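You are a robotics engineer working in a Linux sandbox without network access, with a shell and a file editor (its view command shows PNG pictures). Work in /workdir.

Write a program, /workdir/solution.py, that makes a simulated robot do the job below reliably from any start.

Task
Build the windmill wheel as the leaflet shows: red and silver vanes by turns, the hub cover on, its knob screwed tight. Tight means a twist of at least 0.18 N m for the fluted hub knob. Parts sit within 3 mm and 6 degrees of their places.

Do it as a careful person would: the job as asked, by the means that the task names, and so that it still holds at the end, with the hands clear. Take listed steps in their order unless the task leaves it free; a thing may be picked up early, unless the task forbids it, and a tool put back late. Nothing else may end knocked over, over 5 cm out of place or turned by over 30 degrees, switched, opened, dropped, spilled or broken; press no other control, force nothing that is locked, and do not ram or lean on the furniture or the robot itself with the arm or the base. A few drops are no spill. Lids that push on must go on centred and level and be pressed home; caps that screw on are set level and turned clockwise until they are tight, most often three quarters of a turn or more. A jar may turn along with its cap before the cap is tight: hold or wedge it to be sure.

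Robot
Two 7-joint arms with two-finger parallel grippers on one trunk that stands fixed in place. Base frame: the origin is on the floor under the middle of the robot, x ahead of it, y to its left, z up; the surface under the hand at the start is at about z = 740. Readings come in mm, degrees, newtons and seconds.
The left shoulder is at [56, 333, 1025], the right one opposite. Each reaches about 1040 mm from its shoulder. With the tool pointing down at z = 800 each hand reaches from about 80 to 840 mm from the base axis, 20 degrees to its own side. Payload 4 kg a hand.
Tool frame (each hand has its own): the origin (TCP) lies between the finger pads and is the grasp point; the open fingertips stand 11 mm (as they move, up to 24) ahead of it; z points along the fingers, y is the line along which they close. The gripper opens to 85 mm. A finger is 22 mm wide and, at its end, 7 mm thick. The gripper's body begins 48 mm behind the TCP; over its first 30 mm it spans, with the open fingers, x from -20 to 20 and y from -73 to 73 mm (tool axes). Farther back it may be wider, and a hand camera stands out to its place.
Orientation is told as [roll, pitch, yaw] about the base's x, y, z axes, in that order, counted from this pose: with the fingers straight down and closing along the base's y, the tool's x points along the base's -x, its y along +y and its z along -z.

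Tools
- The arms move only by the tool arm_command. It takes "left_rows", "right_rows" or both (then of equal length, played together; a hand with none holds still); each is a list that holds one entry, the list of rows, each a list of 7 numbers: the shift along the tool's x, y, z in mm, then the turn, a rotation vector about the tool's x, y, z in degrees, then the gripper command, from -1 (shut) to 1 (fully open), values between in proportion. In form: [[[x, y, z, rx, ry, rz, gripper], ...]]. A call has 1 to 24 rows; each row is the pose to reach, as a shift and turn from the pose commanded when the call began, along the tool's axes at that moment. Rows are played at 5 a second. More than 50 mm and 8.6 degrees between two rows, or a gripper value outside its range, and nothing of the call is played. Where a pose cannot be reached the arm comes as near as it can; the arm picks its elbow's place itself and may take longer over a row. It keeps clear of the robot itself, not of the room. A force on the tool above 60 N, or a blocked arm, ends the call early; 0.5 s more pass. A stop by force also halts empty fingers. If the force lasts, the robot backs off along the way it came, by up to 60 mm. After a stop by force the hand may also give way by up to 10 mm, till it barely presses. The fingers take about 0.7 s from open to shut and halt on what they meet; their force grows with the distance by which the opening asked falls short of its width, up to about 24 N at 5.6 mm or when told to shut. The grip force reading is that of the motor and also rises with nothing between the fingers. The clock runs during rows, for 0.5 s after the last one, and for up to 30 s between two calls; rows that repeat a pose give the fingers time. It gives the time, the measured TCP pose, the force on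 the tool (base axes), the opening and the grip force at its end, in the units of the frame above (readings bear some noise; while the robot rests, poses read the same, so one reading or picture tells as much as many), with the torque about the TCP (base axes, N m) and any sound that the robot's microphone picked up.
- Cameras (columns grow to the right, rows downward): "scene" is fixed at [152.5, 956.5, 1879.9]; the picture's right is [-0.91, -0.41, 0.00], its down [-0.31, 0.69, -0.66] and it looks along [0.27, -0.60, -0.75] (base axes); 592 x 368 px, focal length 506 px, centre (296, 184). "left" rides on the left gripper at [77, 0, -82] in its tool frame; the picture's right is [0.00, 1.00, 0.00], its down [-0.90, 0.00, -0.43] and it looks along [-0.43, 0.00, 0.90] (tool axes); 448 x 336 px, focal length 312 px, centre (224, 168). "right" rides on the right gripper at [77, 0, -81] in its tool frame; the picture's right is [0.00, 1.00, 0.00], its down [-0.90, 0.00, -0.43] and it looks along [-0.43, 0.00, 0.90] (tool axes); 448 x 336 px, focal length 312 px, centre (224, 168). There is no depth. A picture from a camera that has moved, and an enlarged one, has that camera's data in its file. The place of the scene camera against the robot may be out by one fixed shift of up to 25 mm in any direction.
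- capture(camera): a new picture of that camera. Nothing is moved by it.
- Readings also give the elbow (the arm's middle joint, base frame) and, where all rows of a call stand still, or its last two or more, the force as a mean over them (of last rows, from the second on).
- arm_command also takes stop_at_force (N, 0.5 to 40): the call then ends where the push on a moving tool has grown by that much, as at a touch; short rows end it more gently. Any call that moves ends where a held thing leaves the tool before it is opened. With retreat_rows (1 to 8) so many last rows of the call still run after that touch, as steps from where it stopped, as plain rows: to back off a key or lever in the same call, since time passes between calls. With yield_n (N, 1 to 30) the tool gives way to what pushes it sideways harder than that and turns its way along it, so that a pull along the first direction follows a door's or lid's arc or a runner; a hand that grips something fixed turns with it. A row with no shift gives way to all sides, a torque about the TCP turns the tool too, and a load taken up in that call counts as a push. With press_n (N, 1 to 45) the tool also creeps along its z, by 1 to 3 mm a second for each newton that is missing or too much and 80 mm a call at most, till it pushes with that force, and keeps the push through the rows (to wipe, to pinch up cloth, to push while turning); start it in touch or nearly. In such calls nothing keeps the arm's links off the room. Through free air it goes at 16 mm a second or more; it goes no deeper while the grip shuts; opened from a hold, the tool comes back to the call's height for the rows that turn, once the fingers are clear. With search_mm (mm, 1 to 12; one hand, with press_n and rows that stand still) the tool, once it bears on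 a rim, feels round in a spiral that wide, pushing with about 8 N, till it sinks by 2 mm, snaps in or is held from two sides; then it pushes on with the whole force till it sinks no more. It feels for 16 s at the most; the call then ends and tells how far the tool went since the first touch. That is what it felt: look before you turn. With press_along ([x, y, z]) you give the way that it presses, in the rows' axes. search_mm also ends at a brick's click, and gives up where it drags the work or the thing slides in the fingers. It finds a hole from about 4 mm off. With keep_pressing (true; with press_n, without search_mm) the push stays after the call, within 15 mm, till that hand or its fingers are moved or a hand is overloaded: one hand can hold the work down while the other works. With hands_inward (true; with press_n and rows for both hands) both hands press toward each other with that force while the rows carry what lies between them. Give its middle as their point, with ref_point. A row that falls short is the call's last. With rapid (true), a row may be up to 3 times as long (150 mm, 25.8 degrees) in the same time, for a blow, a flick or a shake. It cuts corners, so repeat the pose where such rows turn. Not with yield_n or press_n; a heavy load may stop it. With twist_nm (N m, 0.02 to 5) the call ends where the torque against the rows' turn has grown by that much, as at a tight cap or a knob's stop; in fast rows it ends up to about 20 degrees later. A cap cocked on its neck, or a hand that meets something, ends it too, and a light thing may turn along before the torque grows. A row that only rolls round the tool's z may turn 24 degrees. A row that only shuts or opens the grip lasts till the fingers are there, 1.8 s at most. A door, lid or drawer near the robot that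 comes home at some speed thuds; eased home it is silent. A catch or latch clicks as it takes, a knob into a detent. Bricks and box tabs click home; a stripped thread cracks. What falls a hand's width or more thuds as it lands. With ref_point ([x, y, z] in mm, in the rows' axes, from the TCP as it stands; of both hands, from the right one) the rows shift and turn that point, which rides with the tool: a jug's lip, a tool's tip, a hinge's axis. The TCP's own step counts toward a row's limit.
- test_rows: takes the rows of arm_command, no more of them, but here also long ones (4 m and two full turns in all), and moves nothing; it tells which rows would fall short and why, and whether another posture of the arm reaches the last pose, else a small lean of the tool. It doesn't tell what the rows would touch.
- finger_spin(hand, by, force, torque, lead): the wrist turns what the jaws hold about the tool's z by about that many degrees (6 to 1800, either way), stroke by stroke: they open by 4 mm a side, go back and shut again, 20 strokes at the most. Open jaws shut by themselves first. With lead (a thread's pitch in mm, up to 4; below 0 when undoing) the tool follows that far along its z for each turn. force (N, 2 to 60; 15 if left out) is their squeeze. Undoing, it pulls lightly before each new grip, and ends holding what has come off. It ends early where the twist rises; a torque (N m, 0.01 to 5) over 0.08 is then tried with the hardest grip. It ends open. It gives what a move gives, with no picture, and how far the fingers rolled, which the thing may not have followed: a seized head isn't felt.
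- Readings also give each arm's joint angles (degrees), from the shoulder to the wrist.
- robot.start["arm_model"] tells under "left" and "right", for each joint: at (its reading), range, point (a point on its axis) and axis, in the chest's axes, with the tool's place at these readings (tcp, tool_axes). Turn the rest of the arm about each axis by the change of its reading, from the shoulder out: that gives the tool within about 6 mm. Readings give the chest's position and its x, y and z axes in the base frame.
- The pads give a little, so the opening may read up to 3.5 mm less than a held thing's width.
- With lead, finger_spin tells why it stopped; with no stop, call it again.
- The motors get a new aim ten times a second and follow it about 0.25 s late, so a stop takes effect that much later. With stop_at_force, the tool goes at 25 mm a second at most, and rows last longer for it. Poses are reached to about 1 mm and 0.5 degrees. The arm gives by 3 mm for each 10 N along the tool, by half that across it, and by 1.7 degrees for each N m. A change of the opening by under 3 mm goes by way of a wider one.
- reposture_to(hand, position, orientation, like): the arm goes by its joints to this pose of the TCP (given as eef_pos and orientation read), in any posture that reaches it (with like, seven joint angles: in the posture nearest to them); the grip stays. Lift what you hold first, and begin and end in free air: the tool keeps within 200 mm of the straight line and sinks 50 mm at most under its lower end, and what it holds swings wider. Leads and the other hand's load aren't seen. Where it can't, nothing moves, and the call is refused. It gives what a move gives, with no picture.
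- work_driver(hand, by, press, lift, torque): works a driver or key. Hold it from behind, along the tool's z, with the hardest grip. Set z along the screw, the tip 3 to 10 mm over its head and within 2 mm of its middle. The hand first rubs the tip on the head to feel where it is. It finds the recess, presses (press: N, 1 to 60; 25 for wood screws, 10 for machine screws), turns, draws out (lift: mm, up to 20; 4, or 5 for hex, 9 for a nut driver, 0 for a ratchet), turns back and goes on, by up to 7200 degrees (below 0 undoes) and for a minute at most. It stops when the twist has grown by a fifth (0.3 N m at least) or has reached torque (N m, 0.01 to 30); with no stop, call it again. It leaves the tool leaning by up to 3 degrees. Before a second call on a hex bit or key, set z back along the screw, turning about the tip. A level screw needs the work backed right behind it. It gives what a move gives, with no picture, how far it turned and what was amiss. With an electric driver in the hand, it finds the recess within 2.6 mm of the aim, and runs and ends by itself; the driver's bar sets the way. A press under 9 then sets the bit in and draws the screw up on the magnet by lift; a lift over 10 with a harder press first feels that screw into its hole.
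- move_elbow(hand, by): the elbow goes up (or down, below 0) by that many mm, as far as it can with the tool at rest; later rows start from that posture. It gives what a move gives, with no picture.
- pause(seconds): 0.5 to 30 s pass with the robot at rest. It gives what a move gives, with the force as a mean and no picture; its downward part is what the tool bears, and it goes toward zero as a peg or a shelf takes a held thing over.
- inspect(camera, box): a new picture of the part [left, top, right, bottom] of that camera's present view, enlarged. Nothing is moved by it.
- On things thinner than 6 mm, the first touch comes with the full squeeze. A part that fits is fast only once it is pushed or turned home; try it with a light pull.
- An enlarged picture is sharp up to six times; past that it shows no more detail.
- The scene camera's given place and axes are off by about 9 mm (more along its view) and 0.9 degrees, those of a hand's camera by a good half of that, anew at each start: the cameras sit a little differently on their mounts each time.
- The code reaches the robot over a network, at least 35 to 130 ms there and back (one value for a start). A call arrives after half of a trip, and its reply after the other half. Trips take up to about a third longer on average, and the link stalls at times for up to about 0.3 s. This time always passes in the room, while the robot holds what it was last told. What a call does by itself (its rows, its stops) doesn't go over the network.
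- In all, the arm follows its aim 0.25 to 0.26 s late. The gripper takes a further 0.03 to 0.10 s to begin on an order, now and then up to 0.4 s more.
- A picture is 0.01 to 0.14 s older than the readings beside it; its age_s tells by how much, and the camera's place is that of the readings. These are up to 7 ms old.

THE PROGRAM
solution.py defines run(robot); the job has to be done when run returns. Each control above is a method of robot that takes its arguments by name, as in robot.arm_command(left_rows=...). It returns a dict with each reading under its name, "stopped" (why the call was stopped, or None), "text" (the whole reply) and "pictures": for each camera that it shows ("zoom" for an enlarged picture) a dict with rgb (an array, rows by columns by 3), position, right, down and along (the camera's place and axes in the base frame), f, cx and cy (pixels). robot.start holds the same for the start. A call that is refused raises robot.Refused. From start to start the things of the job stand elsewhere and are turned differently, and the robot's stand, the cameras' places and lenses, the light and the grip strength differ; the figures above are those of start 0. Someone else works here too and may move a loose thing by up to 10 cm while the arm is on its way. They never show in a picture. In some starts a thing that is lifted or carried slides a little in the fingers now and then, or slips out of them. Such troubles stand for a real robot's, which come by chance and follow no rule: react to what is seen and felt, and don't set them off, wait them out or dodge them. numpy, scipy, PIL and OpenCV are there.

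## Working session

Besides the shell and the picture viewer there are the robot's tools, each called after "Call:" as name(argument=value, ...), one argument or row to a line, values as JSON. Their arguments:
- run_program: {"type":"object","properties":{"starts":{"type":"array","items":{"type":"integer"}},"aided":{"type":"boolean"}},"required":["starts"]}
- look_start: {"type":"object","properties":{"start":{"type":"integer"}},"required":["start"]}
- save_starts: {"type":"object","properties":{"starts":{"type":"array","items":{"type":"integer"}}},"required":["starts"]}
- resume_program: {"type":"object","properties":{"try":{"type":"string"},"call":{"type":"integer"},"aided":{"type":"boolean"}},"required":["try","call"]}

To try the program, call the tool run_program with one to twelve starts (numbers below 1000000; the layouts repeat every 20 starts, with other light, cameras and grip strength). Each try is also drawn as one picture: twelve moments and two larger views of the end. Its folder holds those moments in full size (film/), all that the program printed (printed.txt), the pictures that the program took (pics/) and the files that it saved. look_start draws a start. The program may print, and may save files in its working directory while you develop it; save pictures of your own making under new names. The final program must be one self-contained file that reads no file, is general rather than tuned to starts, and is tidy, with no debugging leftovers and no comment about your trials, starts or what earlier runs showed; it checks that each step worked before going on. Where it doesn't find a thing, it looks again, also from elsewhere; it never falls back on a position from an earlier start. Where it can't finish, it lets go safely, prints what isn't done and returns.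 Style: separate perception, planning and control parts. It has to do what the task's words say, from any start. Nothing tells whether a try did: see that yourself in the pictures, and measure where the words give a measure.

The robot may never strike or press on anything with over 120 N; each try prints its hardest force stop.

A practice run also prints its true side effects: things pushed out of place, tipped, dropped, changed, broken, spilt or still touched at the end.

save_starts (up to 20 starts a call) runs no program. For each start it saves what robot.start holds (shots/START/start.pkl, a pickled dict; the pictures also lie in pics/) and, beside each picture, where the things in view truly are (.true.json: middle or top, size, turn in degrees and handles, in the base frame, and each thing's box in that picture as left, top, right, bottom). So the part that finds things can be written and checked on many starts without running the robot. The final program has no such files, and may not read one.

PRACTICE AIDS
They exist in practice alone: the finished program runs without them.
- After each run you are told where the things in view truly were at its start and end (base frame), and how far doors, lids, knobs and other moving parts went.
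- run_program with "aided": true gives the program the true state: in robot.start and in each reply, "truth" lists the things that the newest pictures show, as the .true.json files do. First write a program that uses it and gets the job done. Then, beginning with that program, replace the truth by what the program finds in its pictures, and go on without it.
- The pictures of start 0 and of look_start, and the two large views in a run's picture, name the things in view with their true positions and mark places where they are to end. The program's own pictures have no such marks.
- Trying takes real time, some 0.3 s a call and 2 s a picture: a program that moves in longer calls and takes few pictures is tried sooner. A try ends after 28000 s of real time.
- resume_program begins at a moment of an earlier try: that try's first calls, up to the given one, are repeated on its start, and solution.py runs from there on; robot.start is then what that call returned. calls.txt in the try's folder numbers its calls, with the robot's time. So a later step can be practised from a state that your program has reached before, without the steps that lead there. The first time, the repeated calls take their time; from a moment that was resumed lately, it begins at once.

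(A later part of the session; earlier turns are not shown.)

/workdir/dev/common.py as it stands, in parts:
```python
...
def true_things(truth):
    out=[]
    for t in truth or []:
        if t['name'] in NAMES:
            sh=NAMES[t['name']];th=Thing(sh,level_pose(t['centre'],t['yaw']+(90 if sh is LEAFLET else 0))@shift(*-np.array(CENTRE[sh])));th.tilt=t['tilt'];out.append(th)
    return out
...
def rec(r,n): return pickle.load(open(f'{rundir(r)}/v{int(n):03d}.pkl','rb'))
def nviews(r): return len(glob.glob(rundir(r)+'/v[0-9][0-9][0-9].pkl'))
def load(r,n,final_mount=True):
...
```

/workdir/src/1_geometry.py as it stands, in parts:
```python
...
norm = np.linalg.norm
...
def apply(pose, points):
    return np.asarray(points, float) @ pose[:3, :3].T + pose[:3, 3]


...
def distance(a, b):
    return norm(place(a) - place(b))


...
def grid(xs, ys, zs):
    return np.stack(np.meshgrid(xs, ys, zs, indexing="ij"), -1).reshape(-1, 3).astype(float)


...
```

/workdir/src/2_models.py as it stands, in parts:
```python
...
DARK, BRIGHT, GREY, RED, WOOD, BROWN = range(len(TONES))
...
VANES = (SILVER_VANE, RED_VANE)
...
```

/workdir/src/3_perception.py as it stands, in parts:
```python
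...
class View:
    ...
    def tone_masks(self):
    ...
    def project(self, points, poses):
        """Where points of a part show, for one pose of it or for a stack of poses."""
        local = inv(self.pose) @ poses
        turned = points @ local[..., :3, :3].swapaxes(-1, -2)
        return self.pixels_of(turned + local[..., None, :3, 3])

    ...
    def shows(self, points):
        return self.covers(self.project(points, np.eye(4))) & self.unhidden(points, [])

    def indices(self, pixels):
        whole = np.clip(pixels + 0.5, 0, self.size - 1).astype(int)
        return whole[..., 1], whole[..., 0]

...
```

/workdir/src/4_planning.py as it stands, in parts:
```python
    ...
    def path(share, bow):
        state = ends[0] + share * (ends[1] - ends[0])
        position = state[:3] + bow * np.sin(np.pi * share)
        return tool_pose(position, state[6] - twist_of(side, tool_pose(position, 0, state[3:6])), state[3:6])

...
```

```bash
cd /workdir && for d in runs/022_*; do echo == $d; grep -E "DROP|LANDED|Setback|Not done" $d/printed.txt | cut -c1-170 | uniq -c | head -40; done
```

```text
== runs/022_start33
      1       DROP silver vane 8 12
      1       LANDED [655.2 -21.7 867.3] [(125, (690.0, 113.0, 759.0), 9), (312, (579.0, 310.0, 756.0), 0)]
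      1 Setback: the silver vane has left the left hand
      1       DROP silver vane 0 11
      1       LANDED [ 661.9 -444.4  863.5] [(123, (651.0, -578.0, 756.0), 9), (385, (726.0, -118.0, 760.0), 0)]
      1 Setback: the silver vane has left the right hand
      1       DROP silver vane 1 9
      1       LANDED [598.  124.4 864. ] [(101, (591.0, 220.0, 756.0), 0), (270, (694.0, 406.0, 754.0), 4)]
      1 Setback: the silver vane has left the left hand
      1       DROP silver vane 28 37
      1       LANDED [605.  -26.3 863.7] [(96, (563.0, -20.0, 753.0), 1), (118, (648.0, -20.0, 760.0), 0)]
      1 Setback: the silver vane has left the left hand
      1       DROP red vane 0 16
      1       LANDED [700.1 187.7 862.3] [(89, (735.0, 245.0, 756.0), 0), (134, (641.0, 176.0, 756.0), 0)]
      1 Setback: the red vane has left the left hand
      1       DROP red vane 2 8
      1       LANDED [ 625.  -253.9  860.5] [(128, (610.0, -367.0, 756.0), 0), (245, (707.0, -54.0, 760.0), 0)]
      1 Setback: the red vane has left the right hand
      1 Setback: the red vane does not lie where it was seen before
      1       DROP red vane 0 17
      1       LANDED [687.2 237.2 863.2] [(91, (730.0, 295.0, 756.0), 0), (146, (641.0, 176.0, 756.0), 0)]
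      1 Setback: the red vane has left the left hand
      1       DROP red vane 6 16
      1       LANDED [641.1  81.7 861.6] [(96, (680.0, 166.0, 756.0), 0), (205, (707.0, -55.0, 760.0), 0)]
      1 Setback: the red vane has left the left hand
      1       DROP hub cover 10 10
      1       LANDED [ 630.6 -110.4  845.7] [(41, (635.0, -110.0, 782.0), 0)]
      1 Setback: the hub cover has left the right hand
      1       DROP knob 4 9
      1       LANDED [672.1 -38.7 849.9] [(116, (730.0, 30.0, 752.0), 0)]
      1 Setback: the knob has left the left hand
     10 Setback: not seen in place: red vane
      1 Not done: the last check
== runs/022_start35
      1       DROP silver vane 7 15
      1       LANDED [528.6 -52.2 898.9] [(143, (513.0, -99.0, 763.0), 30), (400, (518.0, 376.0, 756.0), 0)]
      1 Setback: the silver vane has left the right hand
      1 Setback: the silver vane does not lie where it was seen before
      1       DROP silver vane 23 37
      1       LANDED [547.  173.2 863.7] [(89, (552.0, 173.0, 760.0), 0), (94, (608.0, 214.0, 760.0), 16)]
      1 Setback: the silver vane has left the left hand
      1       DROP silver vane 7 8
      1       LANDED [598.7  83.4 862. ] [(82, (617.0, 93.0, 760.0), 15), (149, (552.0, 173.0, 760.0), 0)]
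      1 Setback: the silver vane has left the left hand
      1       DROP silver vane 20 47
      1       LANDED [622.9 330.  886.6] [(147, (688.0, 239.0, 755.0), 169), (224, (552.0, 173.0, 760.0), 0)]
      1 Setback: the silver vane has left the left hand
      1       DROP red vane 3 9
      1       LANDED [507.3   3.8 862. ] [(131, (428.0, -123.0, 756.0), 176), (223, (513.0, -246.0, 756.0), 0)]
      1 Setback: the red vane has left the left hand
      1 Setback: the red vane does not lie where it was seen before
      1       DROP red vane 17 20
      1       LANDED [523.9  48.8 861. ] [(84, (502.0, 58.0, 766.0), 31), (149, (619.0, 19.0, 760.0), 0)]
      1 Setback: the red vane has left the left hand
      1       DROP red vane 13 17
      1       LANDED [576.  103.4 864.9] [(73, (580.0, 136.0, 770.0), 23), (136, (619.0, 19.0, 760.0), 0)]
      1 Setback: the red vane has left the left hand
      2 Setback: no red vane can be gripped
      1 Setback: the red vane does not lie where it was seen before
      6 Setback: no red vane can be gripped
      1 Not done: red vane 3; red vane 4; checking the vanes; the hub cover; setting the knob on; screwing the knob tight; the last check
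== runs/022_start41
      1       DROP silver vane 24 50
      1       LANDED [ 501.2 -100.5  859.3] [(141, (541.0, -186.0, 755.0), 165), (539, (417.0, 435.0, 756.0), 0)]
      1 Setback: the silver vane has left the right hand
      1       DROP silver vane 11 14
      1       LANDED [565.1 139.9 860.5] [(92, (593.0, 208.0, 752.0), 0), (147, (655.0, 93.0, 760.0), 0)]
      1 Setback: the silver vane has left the left hand
      1       DROP silver vane 10 15
      1       LANDED [547.6 119.2 882.6] [(142, (655.0, 93.0, 760.0), 0), (144, (564.0, 181.0, 760.0), 0)]
      1 Setback: the silver vane has left the left hand
      1       DROP silver vane 0 28
      1       LANDED [ 501.9 -140.   869.6] [(83, (540.0, -159.0, 755.0), 165), (165, (567.0, 1.0, 760.0), 0)]
      1 Setback: the silver vane has left the right hand
      4 Setback: a silver vane does not sit right
      1       DROP red vane 3 19
      1       LANDED [430.5 224.6 864.2] [(87, (450.0, 252.0, 752.0), 0), (221, (564.0, 435.0, 756.0), 0)]
      1 Setback: the red vane has left the right hand
      1       DROP red vane 1 9
      1       LANDED [552.5 294.7 861. ] [(102, (561.0, 361.0, 756.0), 0), (178, (450.0, 252.0, 752.0), 0)]
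      1 Setback: the red vane has left the left hand
      1       DROP red vane 7 8
      1       LANDED [594.1  56.2 863.7] [(80, (611.0, 19.0, 759.0), 159), (148, (622.0, 151.0, 760.0), 0)]
      1 Setback: the red vane has left the left hand
      1 Setback: the red vane cannot be gripped as planned
      8 Setback: a red vane does not sit right
      1 Not done: red vane 3; red vane 4; checking the vanes; the hub cover; setting the knob on; screwing the knob tight; the last check
== runs/022_start43
      1       DROP silver vane 18 25
      1       LANDED [ 641.8 -208.5  864. ] [(86, (647.0, -282.0, 761.0), 9), (562, (536.0, 295.0, 756.0), 0)]
      1 Setback: the silver vane has left the right hand
      1       DROP silver vane 2 15
      1       LANDED [655.6 236.4 863.8] [(129, (673.0, 349.0, 753.0), 164), (183, (536.0, 295.0, 756.0), 0)]
      1 Setback: the silver vane has left the left hand
      1       DROP silver vane 8 12
      1       LANDED [686.2 -58.1 862.1] [(163, (673.0, -183.0, 760.0), 0), (183, (651.0, 83.0, 749.0), 164)]
      1 Setback: the silver vane has left the right hand
      1       DROP silver vane 1 14
      1       LANDED [643.6 239.5 870.5] [(101, (659.0, 315.0, 758.0), 145), (353, (752.0, -83.0, 759.0), 172)]
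      1 Setback: the silver vane has left the left hand
      1 Setback: a silver vane does not sit right
      1       DROP red vane 0 19
      1       LANDED [ 507.8 -277.3  862.3] [(102, (494.0, -320.0, 760.0), 9), (128, (533.0, -387.0, 756.0), 0)]
      1 Setback: the red vane has left the right hand
      1       DROP red vane 20 21
      1       LANDED [627.8 -65.1 862.5] [(87, (622.0, -62.0, 761.0), 17), (149, (606.0, -162.0, 760.0), 0)]
      1 Setback: the red vane has left the right hand
      1 Setback: the red vane cannot be gripped as planned
      9 Setback: no red vane can be gripped
      1 Not done: red vane 3; red vane 4; checking the vanes; the hub cover; setting the knob on; screwing the knob tight; the last check
== runs/022_start46
      1       DROP silver vane 2 16
      1       LANDED [ 502.8 -263.7  895.8] [(198, (519.0, -396.0, 753.0), 164), (631, (554.0, 381.0, 756.0), 0)]
      1 Setback: the silver vane has left the right hand
      1       DROP silver vane 11 12
      1       LANDED [645.2  14.8 865.3] [(94, (661.0, 58.0, 760.0), 15), (195, (512.0, 9.0, 760.0), 0)]
      1 Setback: the silver vane has left the left hand
      1       DROP silver vane 10 14
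      1       LANDED [592.8   1.9 873.1] [(133, (512.0, 8.0, 760.0), 0), (140, (692.0, 13.0, 760.0), 0)]
      1 Setback: the silver vane has left the left hand
      1 Setback: the left hand finds no free way
      1 Setback: a silver vane does not sit right
      1       DROP silver vane 0 17
      1       LANDED [ 500.2 -299.7  891.8] [(135, (514.0, -386.0, 753.0), 164), (255, (605.0, -76.0, 758.0), 170)]
      1 Setback: the silver vane has left the right hand
      9 Setback: a silver vane does not sit right
      1 Not done: silver vane 4; red vane 1; red vane 2; red vane 3; red vane 4; checking the vanes; the hub cover; setting the knob on; screwing the knob tight; the last check
== runs/022_start48
      1       DROP silver vane 6 14
      1       LANDED [ 457.4 -163.8  917.2] [(157, (447.0, -206.0, 759.0), 13), (434, (477.0, 290.0, 756.0), 0)]
      1 Setback: the silver vane has left the right hand
      1       DROP silver vane 9 14
      1       LANDED [518.6  -2.2 883.6] [(143, (509.0, 57.0, 760.0), 0), (222, (634.0, 115.0, 749.0), 164)]
      1 Setback: the silver vane has left the left hand
      1       DROP silver vane 9 9
      1       LANDED [555.3 -33.9 859.6] [(82, (571.0, -44.0, 761.0), 17), (147, (513.0, -123.0, 760.0), 0)]
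      1 Setback: the silver vane has left the left hand
      1 Setback: the silver vane cannot be gripped as planned
      2 Setback: no silver vane can be gripped
      3 Setback: the fingers met something above the silver vane
      1       DROP silver vane 9 20
      1       LANDED [520.2  37.2 888.2] [(121, (508.0, 54.0, 760.0), 0), (152, (599.0, -34.0, 760.0), 0)]
      1 Setback: the silver vane has left the left hand
      1       DROP red vane 25 34
      1       LANDED [479.2 -30.8 872.9] [(134, (413.0, 3.0, 764.0), 163), (205, (464.0, -259.0, 756.0), 0)]
      1 Setback: the red vane has left the left hand
      1 Setback: a red vane does not sit right
      1 Setback: the red vane cannot be gripped as planned
      7 Setback: a red vane does not sit right
      1 Not done: red vane 1; red vane 2; red vane 3; red vane 4; checking the vanes; the hub cover; setting the knob on; screwing the knob tight; the last check
```

```bash
cd /workdir && cat dev/common.py dev/show.py dev/patch.py dev/ctx.sh; grep -nE "LANDED|view|FIT|SEEN" runs/022_start46/printed.txt | sed -n '/LANDED/,$p' | grep -B1 -E "tilt 1[5-7][0-9]$" | cut -c1-170 | head -30
```

```text
import pickle,json,glob,sys,time,os
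for f in sorted(glob.glob('/workdir/src/[1-6]_*.py')): exec(compile(open(f).read(),f,'exec'))
np.set_printoptions(precision=2,suppress=True,linewidth=170)
def tool_of(pos,ori): return make_pose(pos,Rotation.from_euler('xyz',ori,degrees=True).as_matrix()@np.diag([-1.,1,-1]))
def shot_view(s,side):
    st=pickle.load(open(f'/workdir/shots/{s}/start.pkl','rb'))
    v=View(st['pictures'][side],np.eye(4),Thing(hand_shape(85,False),tool_of(st[side+'_eef_pos'],st[side+'_orientation'])))
    v.rgb=st['pictures'][side]['rgb'];v.truth=json.load(open(f'/workdir/shots/{s}/pics/000_{side}.true.json'))['things'];return v
def old_view(path,mount=np.eye(4)):
    P=pickle.load(open(path,'rb'));v=View(P,mount,Thing(hand_shape(round(P['w']),False),make_pose(P['p'],P['R'])));v.rgb=P['rgb'];v.truth=P['truth'];return v
def draw(v,things,others=(),k=2,text='',gamma=.8):
    im=cv2.resize(v.rgb,None,fx=k,fy=k,interpolation=cv2.INTER_CUBIC);im=(255*(im/255)**gamma).astype('u1').copy()
    for t in things:
        th=Thing(t.shape,t.pose)
        if t.shape.name=='hand':
            px,n,sh=v.outline(t.shape.edges,t.pose)
            for u in px[sh]: cv2.circle(im,tuple(((u+.5)*k).astype(int).tolist()),1,(0,255,255),-1)
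            continue
        m=match_edges(v,th,others,2)
        for u,n,o,w in zip(m.pixels,m.normals,m.offsets,m.weights):
            u=u-n*o;cv2.circle(im,tuple(((u+.5)*k).astype(int).tolist()),1 if k>1 else 0,(0,255,0) if w>.5 and abs(o)<1.2 else (255,0,255),-1)
        if hasattr(t,'support'):
            u=v.project(np.zeros((1,3)),t.pose)[0];cv2.putText(im,f'{t.shape.name[:3]} {t.support:.2f}/{t.count}',tuple((np.clip(u,10,[380,330])*k).astype(int).tolist()),0,.4,(255,255,0))
    cv2.putText(im,text,(3,12),0,.45,(255,255,0));return im
def sheet(ims,cols,path='/workdir/v/a.png'):
    ims=list(ims)
    while len(ims)%cols: ims.append(ims[0]*0)
    cv2.imwrite(path,np.vstack([np.hstack(ims[i:i+cols]) for i in range(0,len(ims),cols)])[...,::-1])
def txt(p): return f'{place(p).round(1)} yaw {yaw_of(p):.1f} tilt {tilt_of(p):.1f}'
NAMES={'windmill wheel frame':WHEEL,'red windmill vane':RED_VANE,'silver windmill vane':SILVER_VANE,'windmill hub cover':COVER,'fluted hub knob':KNOB,'windmill leaflet':LEAFLET}
CENTRE={WHEEL:(0,0,31.5),RED_VANE:(43.9,0,12.2),SILVER_VANE:(43.9,0,12.2),COVER:(0,0,10),KNOB:(0,0,12),LEAFLET:(96,0,132.5)}
def true_things(truth):
    out=[]
    for t in truth or []:
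        if t['name'] in NAMES:
            sh=NAMES[t['name']];th=Thing(sh,level_pose(t['centre'],t['yaw']+(90 if sh is LEAFLET else 0))@shift(*-np.array(CENTRE[sh])));th.tilt=t['tilt'];out.append(th)
    return out
BYNAME={s.name:s for s in (WHEEL,RED_VANE,SILVER_VANE,COVER,KNOB,LEAFLET)}
def rundir(r):
    a=str(r).split('.');return glob.glob(f'/workdir/runs/{int(a[0]):03d}_start'+(a[1] if len(a)>1 else '*'))[0]
def rec(r,n): return pickle.load(open(f'{rundir(r)}/v{int(n):03d}.pkl','rb'))
def nviews(r): return len(glob.glob(rundir(r)+'/v[0-9][0-9][0-9].pkl'))
def load(r,n,final_mount=True):
    d=rec(r,n);p=d['pic'];p['rgb']=cv2.imdecode(np.frombuffer(p['png'],np.uint8),1)
    mount=(rec(r,nviews(r)-1) if final_mount else d)['mounts'][d['side']]
    v=View(p,mount,Thing(hand_shape(round(d['width']),False),d['tool']));v.rgb=p['rgb'];v.truth=d['truth'];v.d=d
    sc=Scene()
    if d['wheel'] is not None: sc.wheel=Thing(WHEEL,d['wheel'])
    if d['leaflet'] is not None: sc.leaflet=Thing(LEAFLET,d['leaflet'])
    sc.loose=[Thing(BYNAME[n],p) for n,p in d['loose']];sc.landmarks=d['table']
    if 'bare' in d: sc.bare=np.unpackbits(d['bare'])[:len(sc.bare)]>0
    for s,f,o in zip(sc.seats,d['filled'],d['offsets']): s.filled=f;s.offset=o
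    l=d['loads'][d['side']];v.load=l and Thing(BYNAME[l[0]],l[1]);v.carried=[Thing(v.load.shape,d['tool']@v.load.pose)] if l else []
    return v,sc
# show.py run:view ... [-t] draws believed things (or truth with -t); -r raw
exec(open('/workdir/dev/common.py').read())
ims=[];A=[a for a in sys.argv[1:] if a[0]!='-'];k=1 if '-s' in sys.argv else 2
for a in A:
    r,ns=a.split(':')
    for n in ns.split(','):
        v,sc=load(r,n)
        th=[] if '-r' in sys.argv else true_things(v.truth) if '-t' in sys.argv else sc.things()+v.carried+[v.fingers]
        ims.append(draw(v,th,k=k,text=f"{r}:{n} {v.d['side']} {v.d['where']}"))
sheet(ims,min(len(ims),4//k))
import re
def sub(f,a,b,n=1):
    s=open(f).read()
    assert s.count(a)>=1,(f,a)
    assert n==0 or s.count(a)==n,(f,a,s.count(a))
    open(f,'w').write(s.replace(a,b))
def between(f,a,b,new):
    s=open(f).read();i=s.index(a);j=s.index(b,i) if b else len(s)
    open(f,'w').write(s[:i]+new+s[j:])
G,M,P,L,C,J=[f'/workdir/src/{n}.py' for n in ('1_geometry','2_models','3_perception','4_planning','5_control','6_job')]
#!/bin/bash
# ctx.sh run pattern before after [width]
grep -B$3 -A$4 -m${6:-1} -E "$2" /workdir/runs/$1/printed.txt | sed -E 's/ +/ /g; s/ sw[0-9]+ q\[[^]]*\]//; s/<screw_knob//; s/<mount_parts//; s/stops so far: [0-9]+//; s/stopped in row ([0-9]+) \([a-z]+ hand\): /STOP\1 /; s/the force on the tool changed.*/FORCE/; s/; the commanded pose.*//; s/view_from<close_view<//; s/wheel frame //' | cut -c1-${5:-170}
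84:      SEEN 0.86/113 red vane [ 467.5 -298.2  740.9] yaw -13.3 tilt 0.6 ERR [ 0.3 -0.3 -3.4] dyaw 0.7 true tilt 0
85:      SEEN 0.82/118 silver vane [ 475.7 -386.3  736.2] yaw -20.0 tilt 16.4 ERR [  0.   -2.7 -10.2] dyaw 0.0 true tilt 164
--
186:[117] view 29 left view_from<overhead_views<look_for
188:      SEEN 0.81/100 silver vane [641.8 109.5 745.5] yaw -80.5 tilt 15.2 ERR [-2.1  1.9 -6.9] dyaw 0.5 true tilt 160
190:[119] view 30 left view_from<close_view<reach_for
191:      FIT track_part 0.78/98 silver vane [641.8 110.4 747.8] yaw -81.5 tilt 18.7 ERR [-2.   2.5 -5.4] dyaw -0.5 true tilt 160
193:[121] view 31 left reach_for<mount_parts
194:      FIT track_part 0.76/84 silver vane [641.7 110.4 748. ] yaw -81.5 tilt 19.3 ERR [-2.   2.5 -5.3] dyaw -0.5 true tilt 160
208:[133] view 32 left view_from<close_view<reach_for
209:      FIT track_part 0.76/113 silver vane [722.2 122.2 739.2] yaw 121.8 tilt 15.6 ERR [ 0.3 -0.4 -6.7] dyaw -0.2 true tilt 164
211:[135] view 33 left reach_for<mount_parts
212:      FIT track_part 0.65/113 silver vane [722.8 123.6 739.8] yaw 121.5 tilt 17.1 ERR [ 0.6  0.7 -4.9] dyaw -0.5 true tilt 164
220:[142] view 34 left line_up<insert<mount_parts
221:      FIT measure_load 0.66/63 silver vane [597.2  61.8 822.9] yaw 91.7 tilt 4.9 ERR [-0.9  3.5 -3.1] dyaw -0.3 true tilt 176
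231:[150] view 35 left view_from<close_view<mount_parts
233:      FIT <genexpr> 0.52/107 silver vane [599.2  64.2 747.2] yaw 88.5 tilt 0.5 ERR [0.2 4.2 0.1] dyaw -2.5 true tilt 171
234:      FIT <genexpr> 0.83/98 silver vane [601.7  59.3 743.7] yaw 91.0 tilt 8.3 ERR [-0.5  0.1 -7. ] dyaw -0.0 true tilt 171
237:[153] view 36 left view_from<overhead_views<wheel_views
239:      FIT <genexpr> 0.70/102 silver vane [599.1  57.6 747.5] yaw 91.6 tilt 0.8 ERR [-2.2 -2.4  0.1] dyaw 0.6 true tilt 171
240:      FIT <genexpr> 0.85/102 silver vane [600.3  60.6 748.7] yaw 91.2 tilt 9.5 ERR [-1.9  1.6 -4. ] dyaw 0.2 true tilt 171
242:[155] view 37 left view_from<overhead_views<wheel_views
244:      FIT <genexpr> 0.74/102 silver vane [598.8  59.2 747.5] yaw 90.9 tilt 0.7 ERR [-1.8 -0.8  0.2] dyaw -0.1 true tilt 171
245:      FIT <genexpr> 0.89/97 silver vane [601.1  60.9 744.4] yaw 91.0 tilt 9.6 ERR [-1.1  1.9 -7.7] dyaw 0.0 true tilt 171
248:[158] view 38 right view_from<overhead_views<wheel_views
250:      FIT <genexpr> 0.71/63 silver vane [599.3  57.8 748. ] yaw 90.5 tilt 0.2 ERR [-1.1 -2.3  1.1] dyaw -0.5 true tilt 171
251:      FIT <genexpr> 0.85/60 silver vane [601.   59.1 748.2] yaw 91.0 tilt 11.1 ERR [-0.7  0.4 -6.7] dyaw 0.0 true tilt 171
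255:[161] view 39 left view_from<overhead_views<look_for
257:      SEEN 0.91/92 silver vane [600.8  61.1 743.1] yaw 91.1 tilt 9.1 ERR [-1.5  2.  -8.6] dyaw 0.1 true tilt 171
260:[164] view 40 left view_from<close_view<reach_for
```

```bash
cd /workdir && grep -nE "view [0-9]+ .*line_up" runs/022_start46/printed.txt | head -5; python dev/show.py 22.46:32,33,34,35 -r
```

```text
101:[59] view 18 left line_up<insert<mount_parts
152:[94] view 25 right line_up<insert<mount_parts
220:[142] view 34 left line_up<insert<mount_parts
273:[174] view 42 left line_up<insert<mount_parts
328:[209] view 50 right line_up<insert<mount_parts
```

View /workdir/v/a.png

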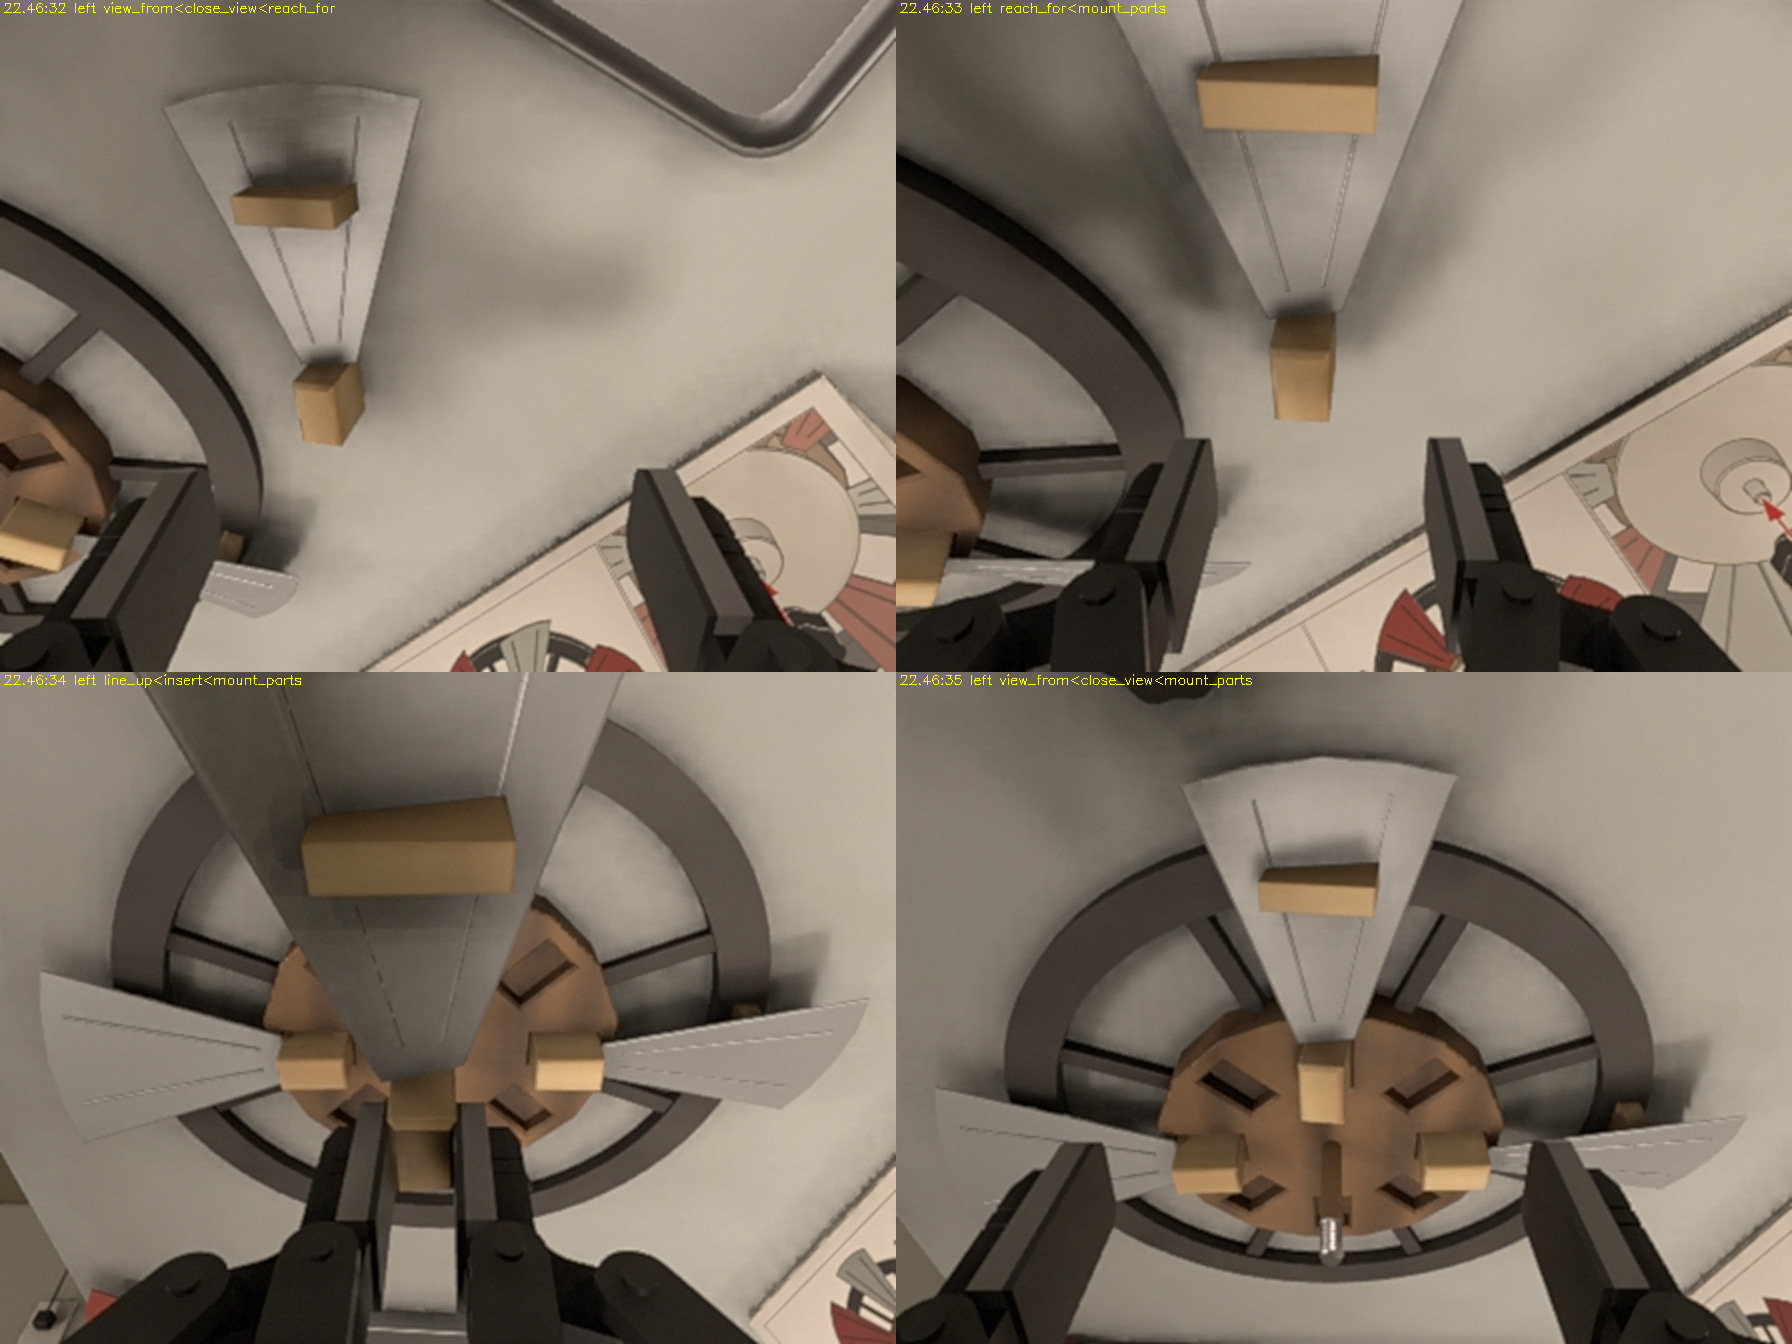

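```bash
cd /workdir && mkdir -p bak/s4 && cp src/*.py bak/s4/ && cat > dev/t_foot.py <<'E'
exec(open('/workdir/dev/common.py').read())
from multiprocessing import Pool
AREA=grid(np.arange(46,92,2),np.arange(-9,10,3),[14])
def job(r):
    out=[]
    for n in range(nviews(r)):
        d=rec(r,n)
        if not any(k in d['where'] for k in('reach_for','line_up')): continue
        v,sc=load(r,n)
        T=[t for t in true_things(v.truth) if t.shape in VANES]
        c=v.carried or sorted(sc.loose,key=lambda p:distance(p.pose,d['tool']))[:1]
        for p in c:
            if p.shape not in VANES or not T: continue
            t=min(T,key=lambda t:norm(t.middle-p.middle))
            if norm(t.middle-p.middle)>15: continue
            pts=apply(p.pose,AREA);sh=v.shows(pts)
            w=v.tone_masks[WOOD][v.indices(v.project(AREA,p.pose))]
            out.append((t.tilt>90,round(float((w&sh).mean()),2),round(float(sh.mean()),2),r,n,d['where'][:12]))
    return out
rs=[f"{int(os.path.basename(p)[:3])}.{p.split('start')[1]}" for p in sorted(glob.glob('/workdir/runs/0[12]*')) if int(os.path.basename(p)[:3])>=16]
with Pool(os.cpu_count()) as P_: R=sum(P_.map(job,rs),[])
print(len(R))
for wh in('view_from<cl','reach_for<mo','line_up<inse'):
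    print(wh,'upright',[x[1:5] for x in sorted((x for x in R if not x[0] and x[5]==wh),key=lambda x:-x[1])[:6]])
    print(wh,'flipped',[x[1:5] for x in sorted((x for x in R if x[0] and x[5]==wh),key=lambda x:x[1])[:8]],sum(x[0] and x[5]==wh for x in R))
E
nproc; time python dev/t_foot.py
```

```text
2
663
view_from<cl upright [(0.0, 1.0, '16.1', 13), (0.0, 1.0, '16.1', 17), (0.0, 1.0, '16.1', 21), (0.0, 1.0, '16.1', 25), (0.0, 1.0, '16.1', 29), (0.0, 1.0, '16.1', 33)]
view_from<cl flipped [(0.01, 1.0, '19.20', 58), (0.17, 1.0, '22.35', 63), (0.18, 1.0, '22.43', 31), (0.18, 1.0, '22.46', 40), (0.18, 1.0, '22.48', 113), (0.19, 1.0, '22.48', 81), (0.2, 1.0, '22.48', 97), (0.2, 1.0, '22.48', 121)] 48
reach_for<mo upright [(0.0, 0.7, '16.1', 14), (0.0, 0.83, '16.1', 18), (0.0, 0.83, '16.1', 22), (0.0, 0.65, '16.1', 26), (0.0, 0.74, '16.1', 30), (0.0, 0.87, '16.1', 34)]
reach_for<mo flipped [(0.08, 1.0, '19.20', 59), (0.09, 0.48, '22.43', 39), (0.17, 0.61, '22.35', 39), (0.17, 0.74, '22.41', 117), (0.19, 0.83, '22.48', 65), (0.2, 1.0, '22.46', 41), (0.22, 0.7, '22.35', 64), (0.22, 0.78, '22.41', 36)] 47
line_up<inse upright [(0.0, 0.78, '16.1', 15), (0.0, 0.74, '16.1', 19), (0.0, 0.78, '16.1', 23), (0.0, 0.74, '16.1', 27), (0.0, 0.74, '16.1', 31), (0.0, 0.78, '16.1', 35)]
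line_up<inse flipped [(0.18, 0.96, '22.46', 106), (0.18, 0.78, '22.48', 123), (0.19, 0.96, '22.46', 90), (0.2, 0.83, '22.41', 48), (0.2, 0.78, '22.41', 134), (0.2, 0.96, '22.46', 114), (0.21, 0.78, '22.41', 94), (0.22, 0.78, '22.41', 40)] 37
real	0m8.274s
user	0m14.011s
sys	0m0.548s
```

```bash
cd /workdir && dev/ctx.sh 022_start35 "no red vane can" 4 4 150; echo; dev/ctx.sh 022_start43 "cannot be gripped as" 6 5 150; echo;  dev/ctx.sh 022_start48 "fingers met something" 7 0 150; dev/ctx.sh 022_start41 "cannot be gripped as" 3 0 150;
```

```text
[267] view 65 left view_from<overhead_views<look_for
 WHEEL True [554.5 81. 740. ] yaw 1.0 tilt 0.0 ERR [ 0.5 -1. 0.4] dyaw -0.0 true tilt 0 (0.67, 300)
 SEEN 0.73/66 red vane [544.3 103.2 744.5] yaw 42.5 tilt 6.7 ERR [ -3.5 -1.8 -16.8] dyaw -2.5 true tilt 23
 SEEN 0.73/55 red vane [529.1 96.2 746.1] yaw -132.8 tilt 27.5 ERR [ 0.9 1.7 -12.1] dyaw 1.2 true tilt 31
Setback: no red vane can be gripped
[268] 479s l _f<travel<send n2 [ 576.8 168.1 1013.5] f-90 l26 w85.4 F[-0.3 0.2 1. ] T-0.01
[269] view 66 left view_from<overhead_views<look_for
 WHEEL True [554.6 80.9 740. ] yaw 0.9 tilt 0.0 ERR [ 0.6 -1.1 0.4] dyaw -0.1 true tilt 0 (0.65, 291)
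 SEEN 0.77/71 red vane [545.2 101.8 746.8] yaw 43.4 tilt 5.8 ERR [ -2.7 -3. -14.7] dyaw -1.6 true tilt 23

 WHEEL True [662.6 -92.5 740. ] yaw 6.0 tilt 0.0 ERR [ 0.6 -0.5 0.4] dyaw -0.0 true tilt 0 (0.84, 112)
 FIT <genexpr> 0.92/107 red vane [ 697.9 -121.2 748. ] yaw -38.8 tilt 0.2 ERR [1.2 0.3 0. ] dyaw 0.2 true tilt 0
 FIT <genexpr> 0.92/107 red vane [ 697.8 -121.3 749.2] yaw -38.7 tilt 1.5 ERR [1.3 0.2 0.3] dyaw 0.3 true tilt 0
[272] 462s l _f<travel<send n6 [550.8 -91. 859.2] f-27 l41 w85.1 F[-0.6 -0.8 0. ] T0.02
[273] view 69 left reach_for
 FIT track_part 0.90/99 red vane [664.5 -77. 760.4] yaw 157.0 tilt 17.5 ERR [ 0.7 -0.3 0.5] dyaw -0.0 true tilt 17
Setback: the red vane cannot be gripped as planned
[274] 463s l set_opening<free_hands n1 [551.2 -90.6 858.9] f-27 l41 w85.1 F[-0.3 0.4 -0.4] T0.01
Setback: no red vane can be gripped
[275] 467s l _f<travel<send n14 [ 450. 224. 1012.8] f-90 l25 w85.1 F[-0.3 0.2 -0.4] T0.02
[276] view 70 left view_from<overhead_views<look_for
 SEEN 0.89/113 red vane [418.6 160.9 739.5] yaw 40.3 tilt 5.8 ERR [ 0.7 0.1 -0.8] dyaw 0.3 true tilt 6

[162] view 45 left reach_for
 FIT track_part 0.79/113 silver vane [593.7 141.4 734.8] yaw -37.4 tilt 13.1 ERR [-3.1 1.1 -7.1] dyaw -0.4 true tilt 164
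[163] 332s l _f<move<reach_for n5 [600.1 145.4 801.5] f-37 l13 w45.9 F[0.6 0.2 0.5] T0.02
[164] view 46 left reach_for
 FIT track_part 0.69/113 silver vane [594. 141.1 736.3] yaw -37.5 tilt 12.6 ERR [-3. 0.6 -5.3] dyaw -0.5 true tilt 164
[165] 333s l _f<move<take n2 [599.6 144.4 799.7] f-37 l12 w29.8 F[-1.6 0. 1. ] T0.0
[166] 335s l feel_toward<take n7 [599.1 144.7 780.4] f-37 l12 w29.8 F[-0.5 -0.6 0.9] T0.03 STOP7 FORCE
Setback: the fingers met something above the silver vane
[371] 647s l _f<travel<send n8 [583.5 22.6 849.7] f-65 l18 w85.2 F[-1. 1.4 -0.1] T-0.01
[372] view 91 left reach_for
 FIT track_part 0.70/83 red vane [586.1 59.1 755. ] yaw -65.7 tilt 31.4 ERR [-0.8 1.6 -0.3] dyaw 1.3 true tilt 159
Setback: the red vane cannot be gripped as planned
```

```bash
cd /workdir && grep -B4 -m1 "cannot be gripped as" runs/022_start48/printed.txt | grep view; python dev/show.py 22.35:65 22.43:69 22.41:91 22.48:$(grep -B4 -m1 "cannot be gripped as" runs/022_start48/printed.txt | grep view | tail -1 | awk '{print $3}') -r
```

```text
[134] view 38 left view_from<close_view<reach_for
```

View /workdir/v/a.png

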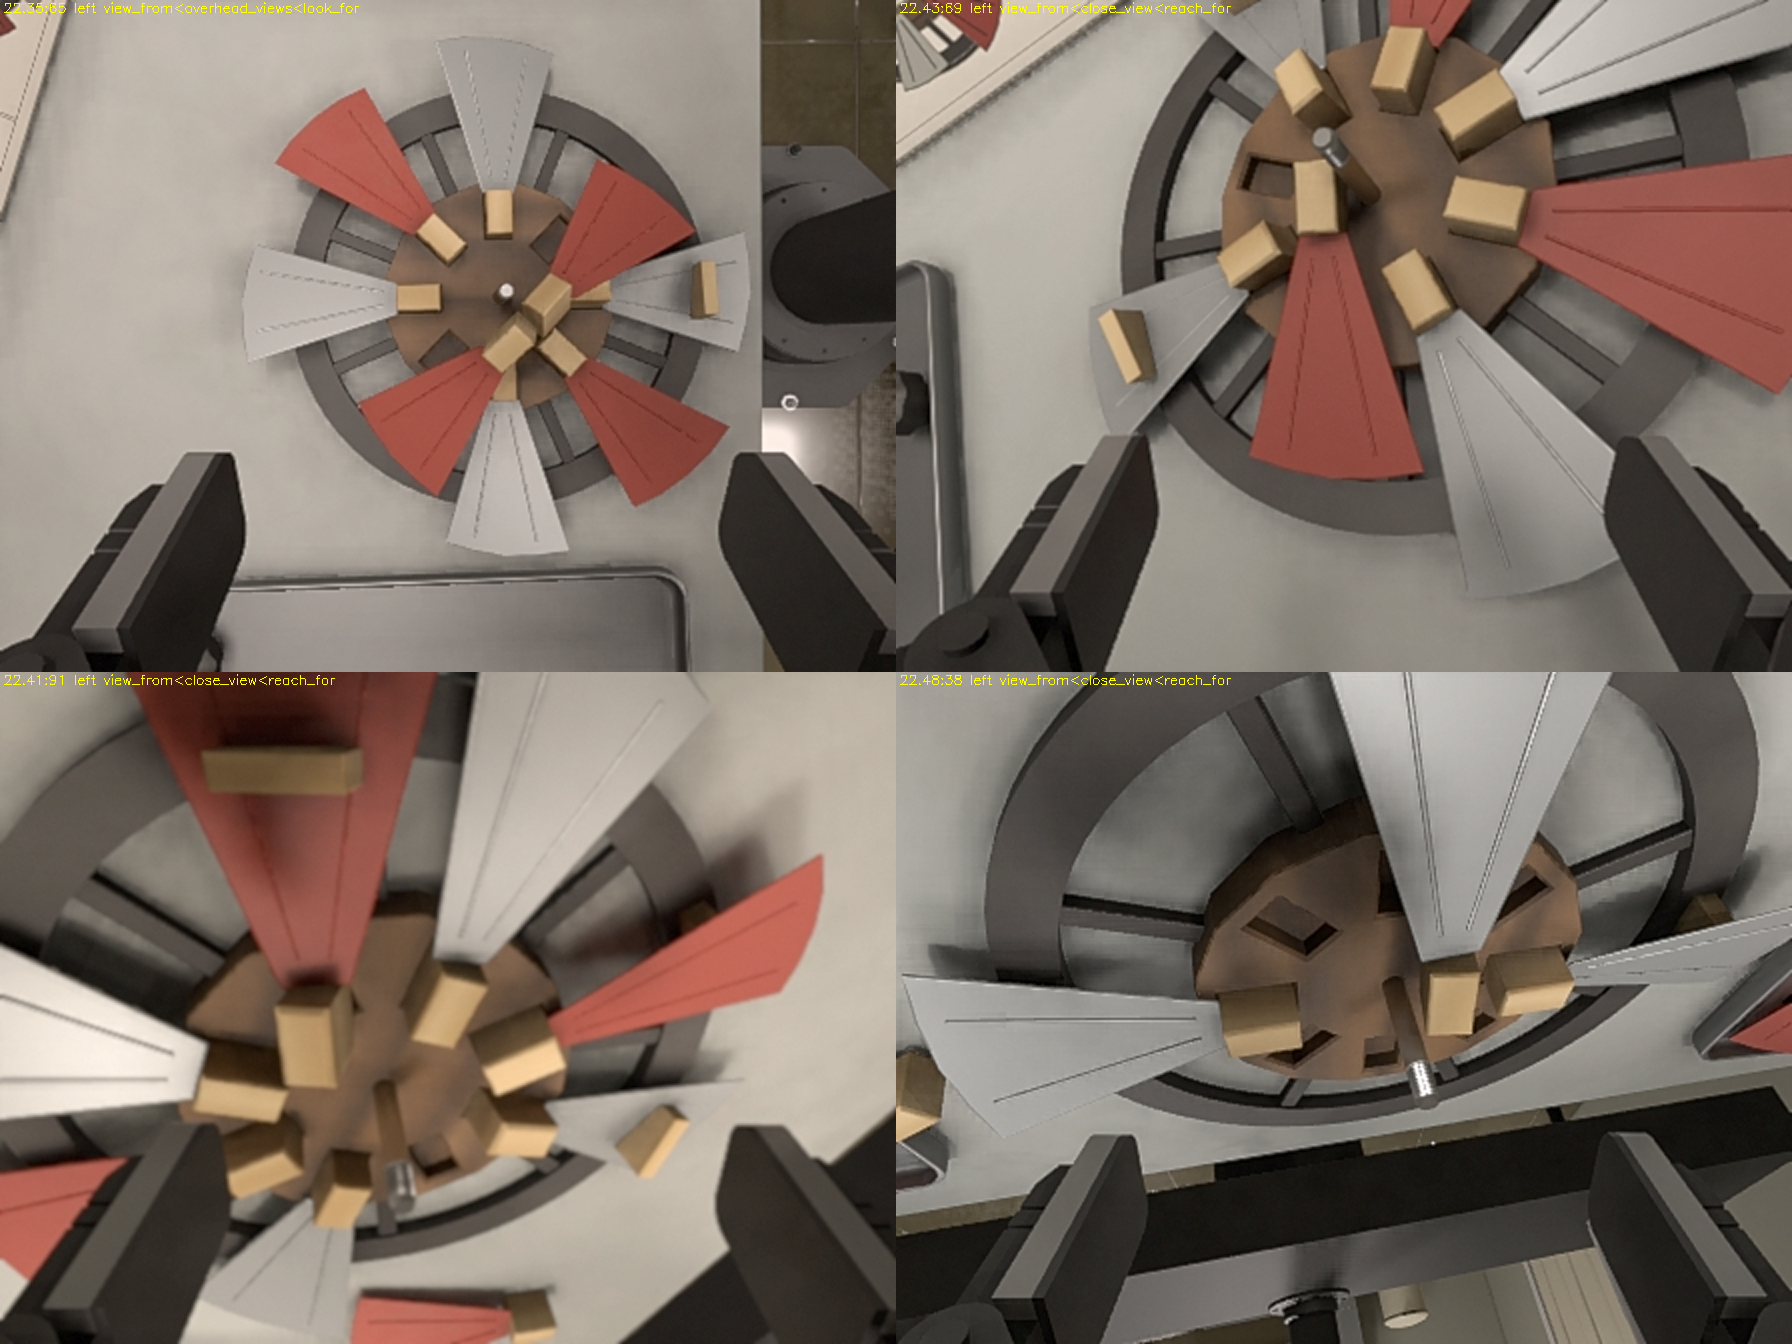

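```bash
cd /workdir && cat > /tmp/a.py <<'E'
exec(open('/workdir/dev/common.py').read())
r='22.33';last=None
for n in range(60,nviews(r)):
    d=rec(r,n);T=sorted((tuple(t['centre']),t['tilt']) for t in d['truth'] if 'red' in t['name'] and t['tilt']>0)
    if T!=last: print(n,d['call'],d['where'],sum(d['filled']),T)
    last=T
E
python /tmp/a.py | head -20; ls dev; dev/ctx.sh 022_start33 "DROP hub" 0 22 150
```

```text
60 252 reach_for<mount_parts 6 []
64 273 line_up<insert<mount_parts 6 [((565.0, -164.0, 835.0), 1)]
65 281 view_from<close_view<mount_parts 7 []
71 308 line_up<insert<mount_parts 7 [((578.0, -38.0, 837.0), 1)]
72 316 view_from<close_view<mount_parts 8 []
94 397 line_up<insert<mount_parts 9 [((700.0, -52.0, 766.0), 43)]
95 404 view_from<close_view<mount_parts 10 [((701.0, -52.0, 766.0), 42)]
98 414 wheel_now<screw_knob 10 [((701.0, -52.0, 765.0), 42)]
99 509 screw_knob 10 [((699.0, -54.0, 766.0), 55)]
a8.pkl
ba.py
bias.py
brief.sh
build.sh
common.py
crop.py
ctx.sh
hook.py
knobfit.py
knobturn.py
knobviews.py
leaf.py
lib0.py
m1.py
mont.py
moves.py
patch.py
reach.py
show.py
slides.py
t1.py
t2.py
t_false.py
t_foot.py
t_load.py
tri.py
x_aim.py
x_drop.py
x_knob.py
x_post.py
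x_pull.py
x_twist.py
 DROP hub cover 10 10
[328] 599s r _f<travel<send n13 [ 630.6 -110.3 845.6] f15 l12 w39.4 F[-0.2 0.6 0.2] T0.02
 LANDED [ 630.6 -110.4 845.7] [(41, (635.0, -110.0, 782.0), 0)]
[330] 602s r _f<travel<send n1 [ 630.6 -110.4 845.7] f15 l12 w0.0 F[0.1 0.5 0.6] T0.01
Setback: the hub cover has left the right hand
[331] 605s r _f<travel<send n12 [ 630.5 -145.2 1013.4] f90 l25 w85.3 F[-0.5 0.2 -0.4] T0.02
[332] view 76 right view_from<overhead_views<look_for
 WHEEL True [ 635.7 -110. 740. ] yaw -7.2 tilt 0.0 ERR [0.7 0. 0.4] dyaw -0.2 true tilt 0 (0.67, 308)
[333] 610s r _f<travel<send n14 [ 595.9 -110.1 934. ] f0 l25 w85.3 F[-0.2 0.2 0.1] T0.0
[334] view 77 right view_from<overhead_views<look_for
 WHEEL True [ 635.6 -110.3 740. ] yaw -7.2 tilt 0.0 ERR [ 0.6 -0.3 0.4] dyaw -0.2 true tilt 0 (0.65, 302)
[335] 614s r _f<travel<send n12 [ 533. -511.2 1012.4] f0 l25 w85.3 F[ 0.4 0.1 -0.1] T0.0
[336] view 78 right view_from<overhead_views<look_for
[337] 616s r _f<travel<send n6 [ 710.8 -509.1 1013.6] f0 l25 w85.3 F[ 1.2 0.5 -0.7] T0.0
[338] view 79 right view_from<overhead_views<look_for
[339] 620s r _f<travel<send n8 [ 531.8 -308.9 1012.9] f-0 l26 w85.3 F[-0.6 -0.2 0.6] T-0.02
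[340] view 80 right view_from<overhead_views<look_for
[341] 622s r _f<travel<send n6 [ 711. -309.9 1012.3] f0 l25 w85.3 F[-0.3 -0.4 -0.6] T0.0
[342] view 81 right view_from<overhead_views<look_for
[343] 626s r _f<travel<send n8 [ 531.9 -111.4 1013.8] f-0 l26 w85.3 F[-0.4 -0.3 0.2] T0.02
[344] view 82 right view_from<overhead_views<look_for
 WHEEL True [ 635.9 -110.1 740. ] yaw -7.2 tilt 0.0 ERR [ 0.9 -0.1 0.4] dyaw -0.2 true tilt 0 (0.61, 211)
[345] 629s r _f<travel<send n6 [ 712.8 -109.2 1012.3] f-0 l26 w85.3 F[ 0. -1.1 -0.4] T-0.01
```

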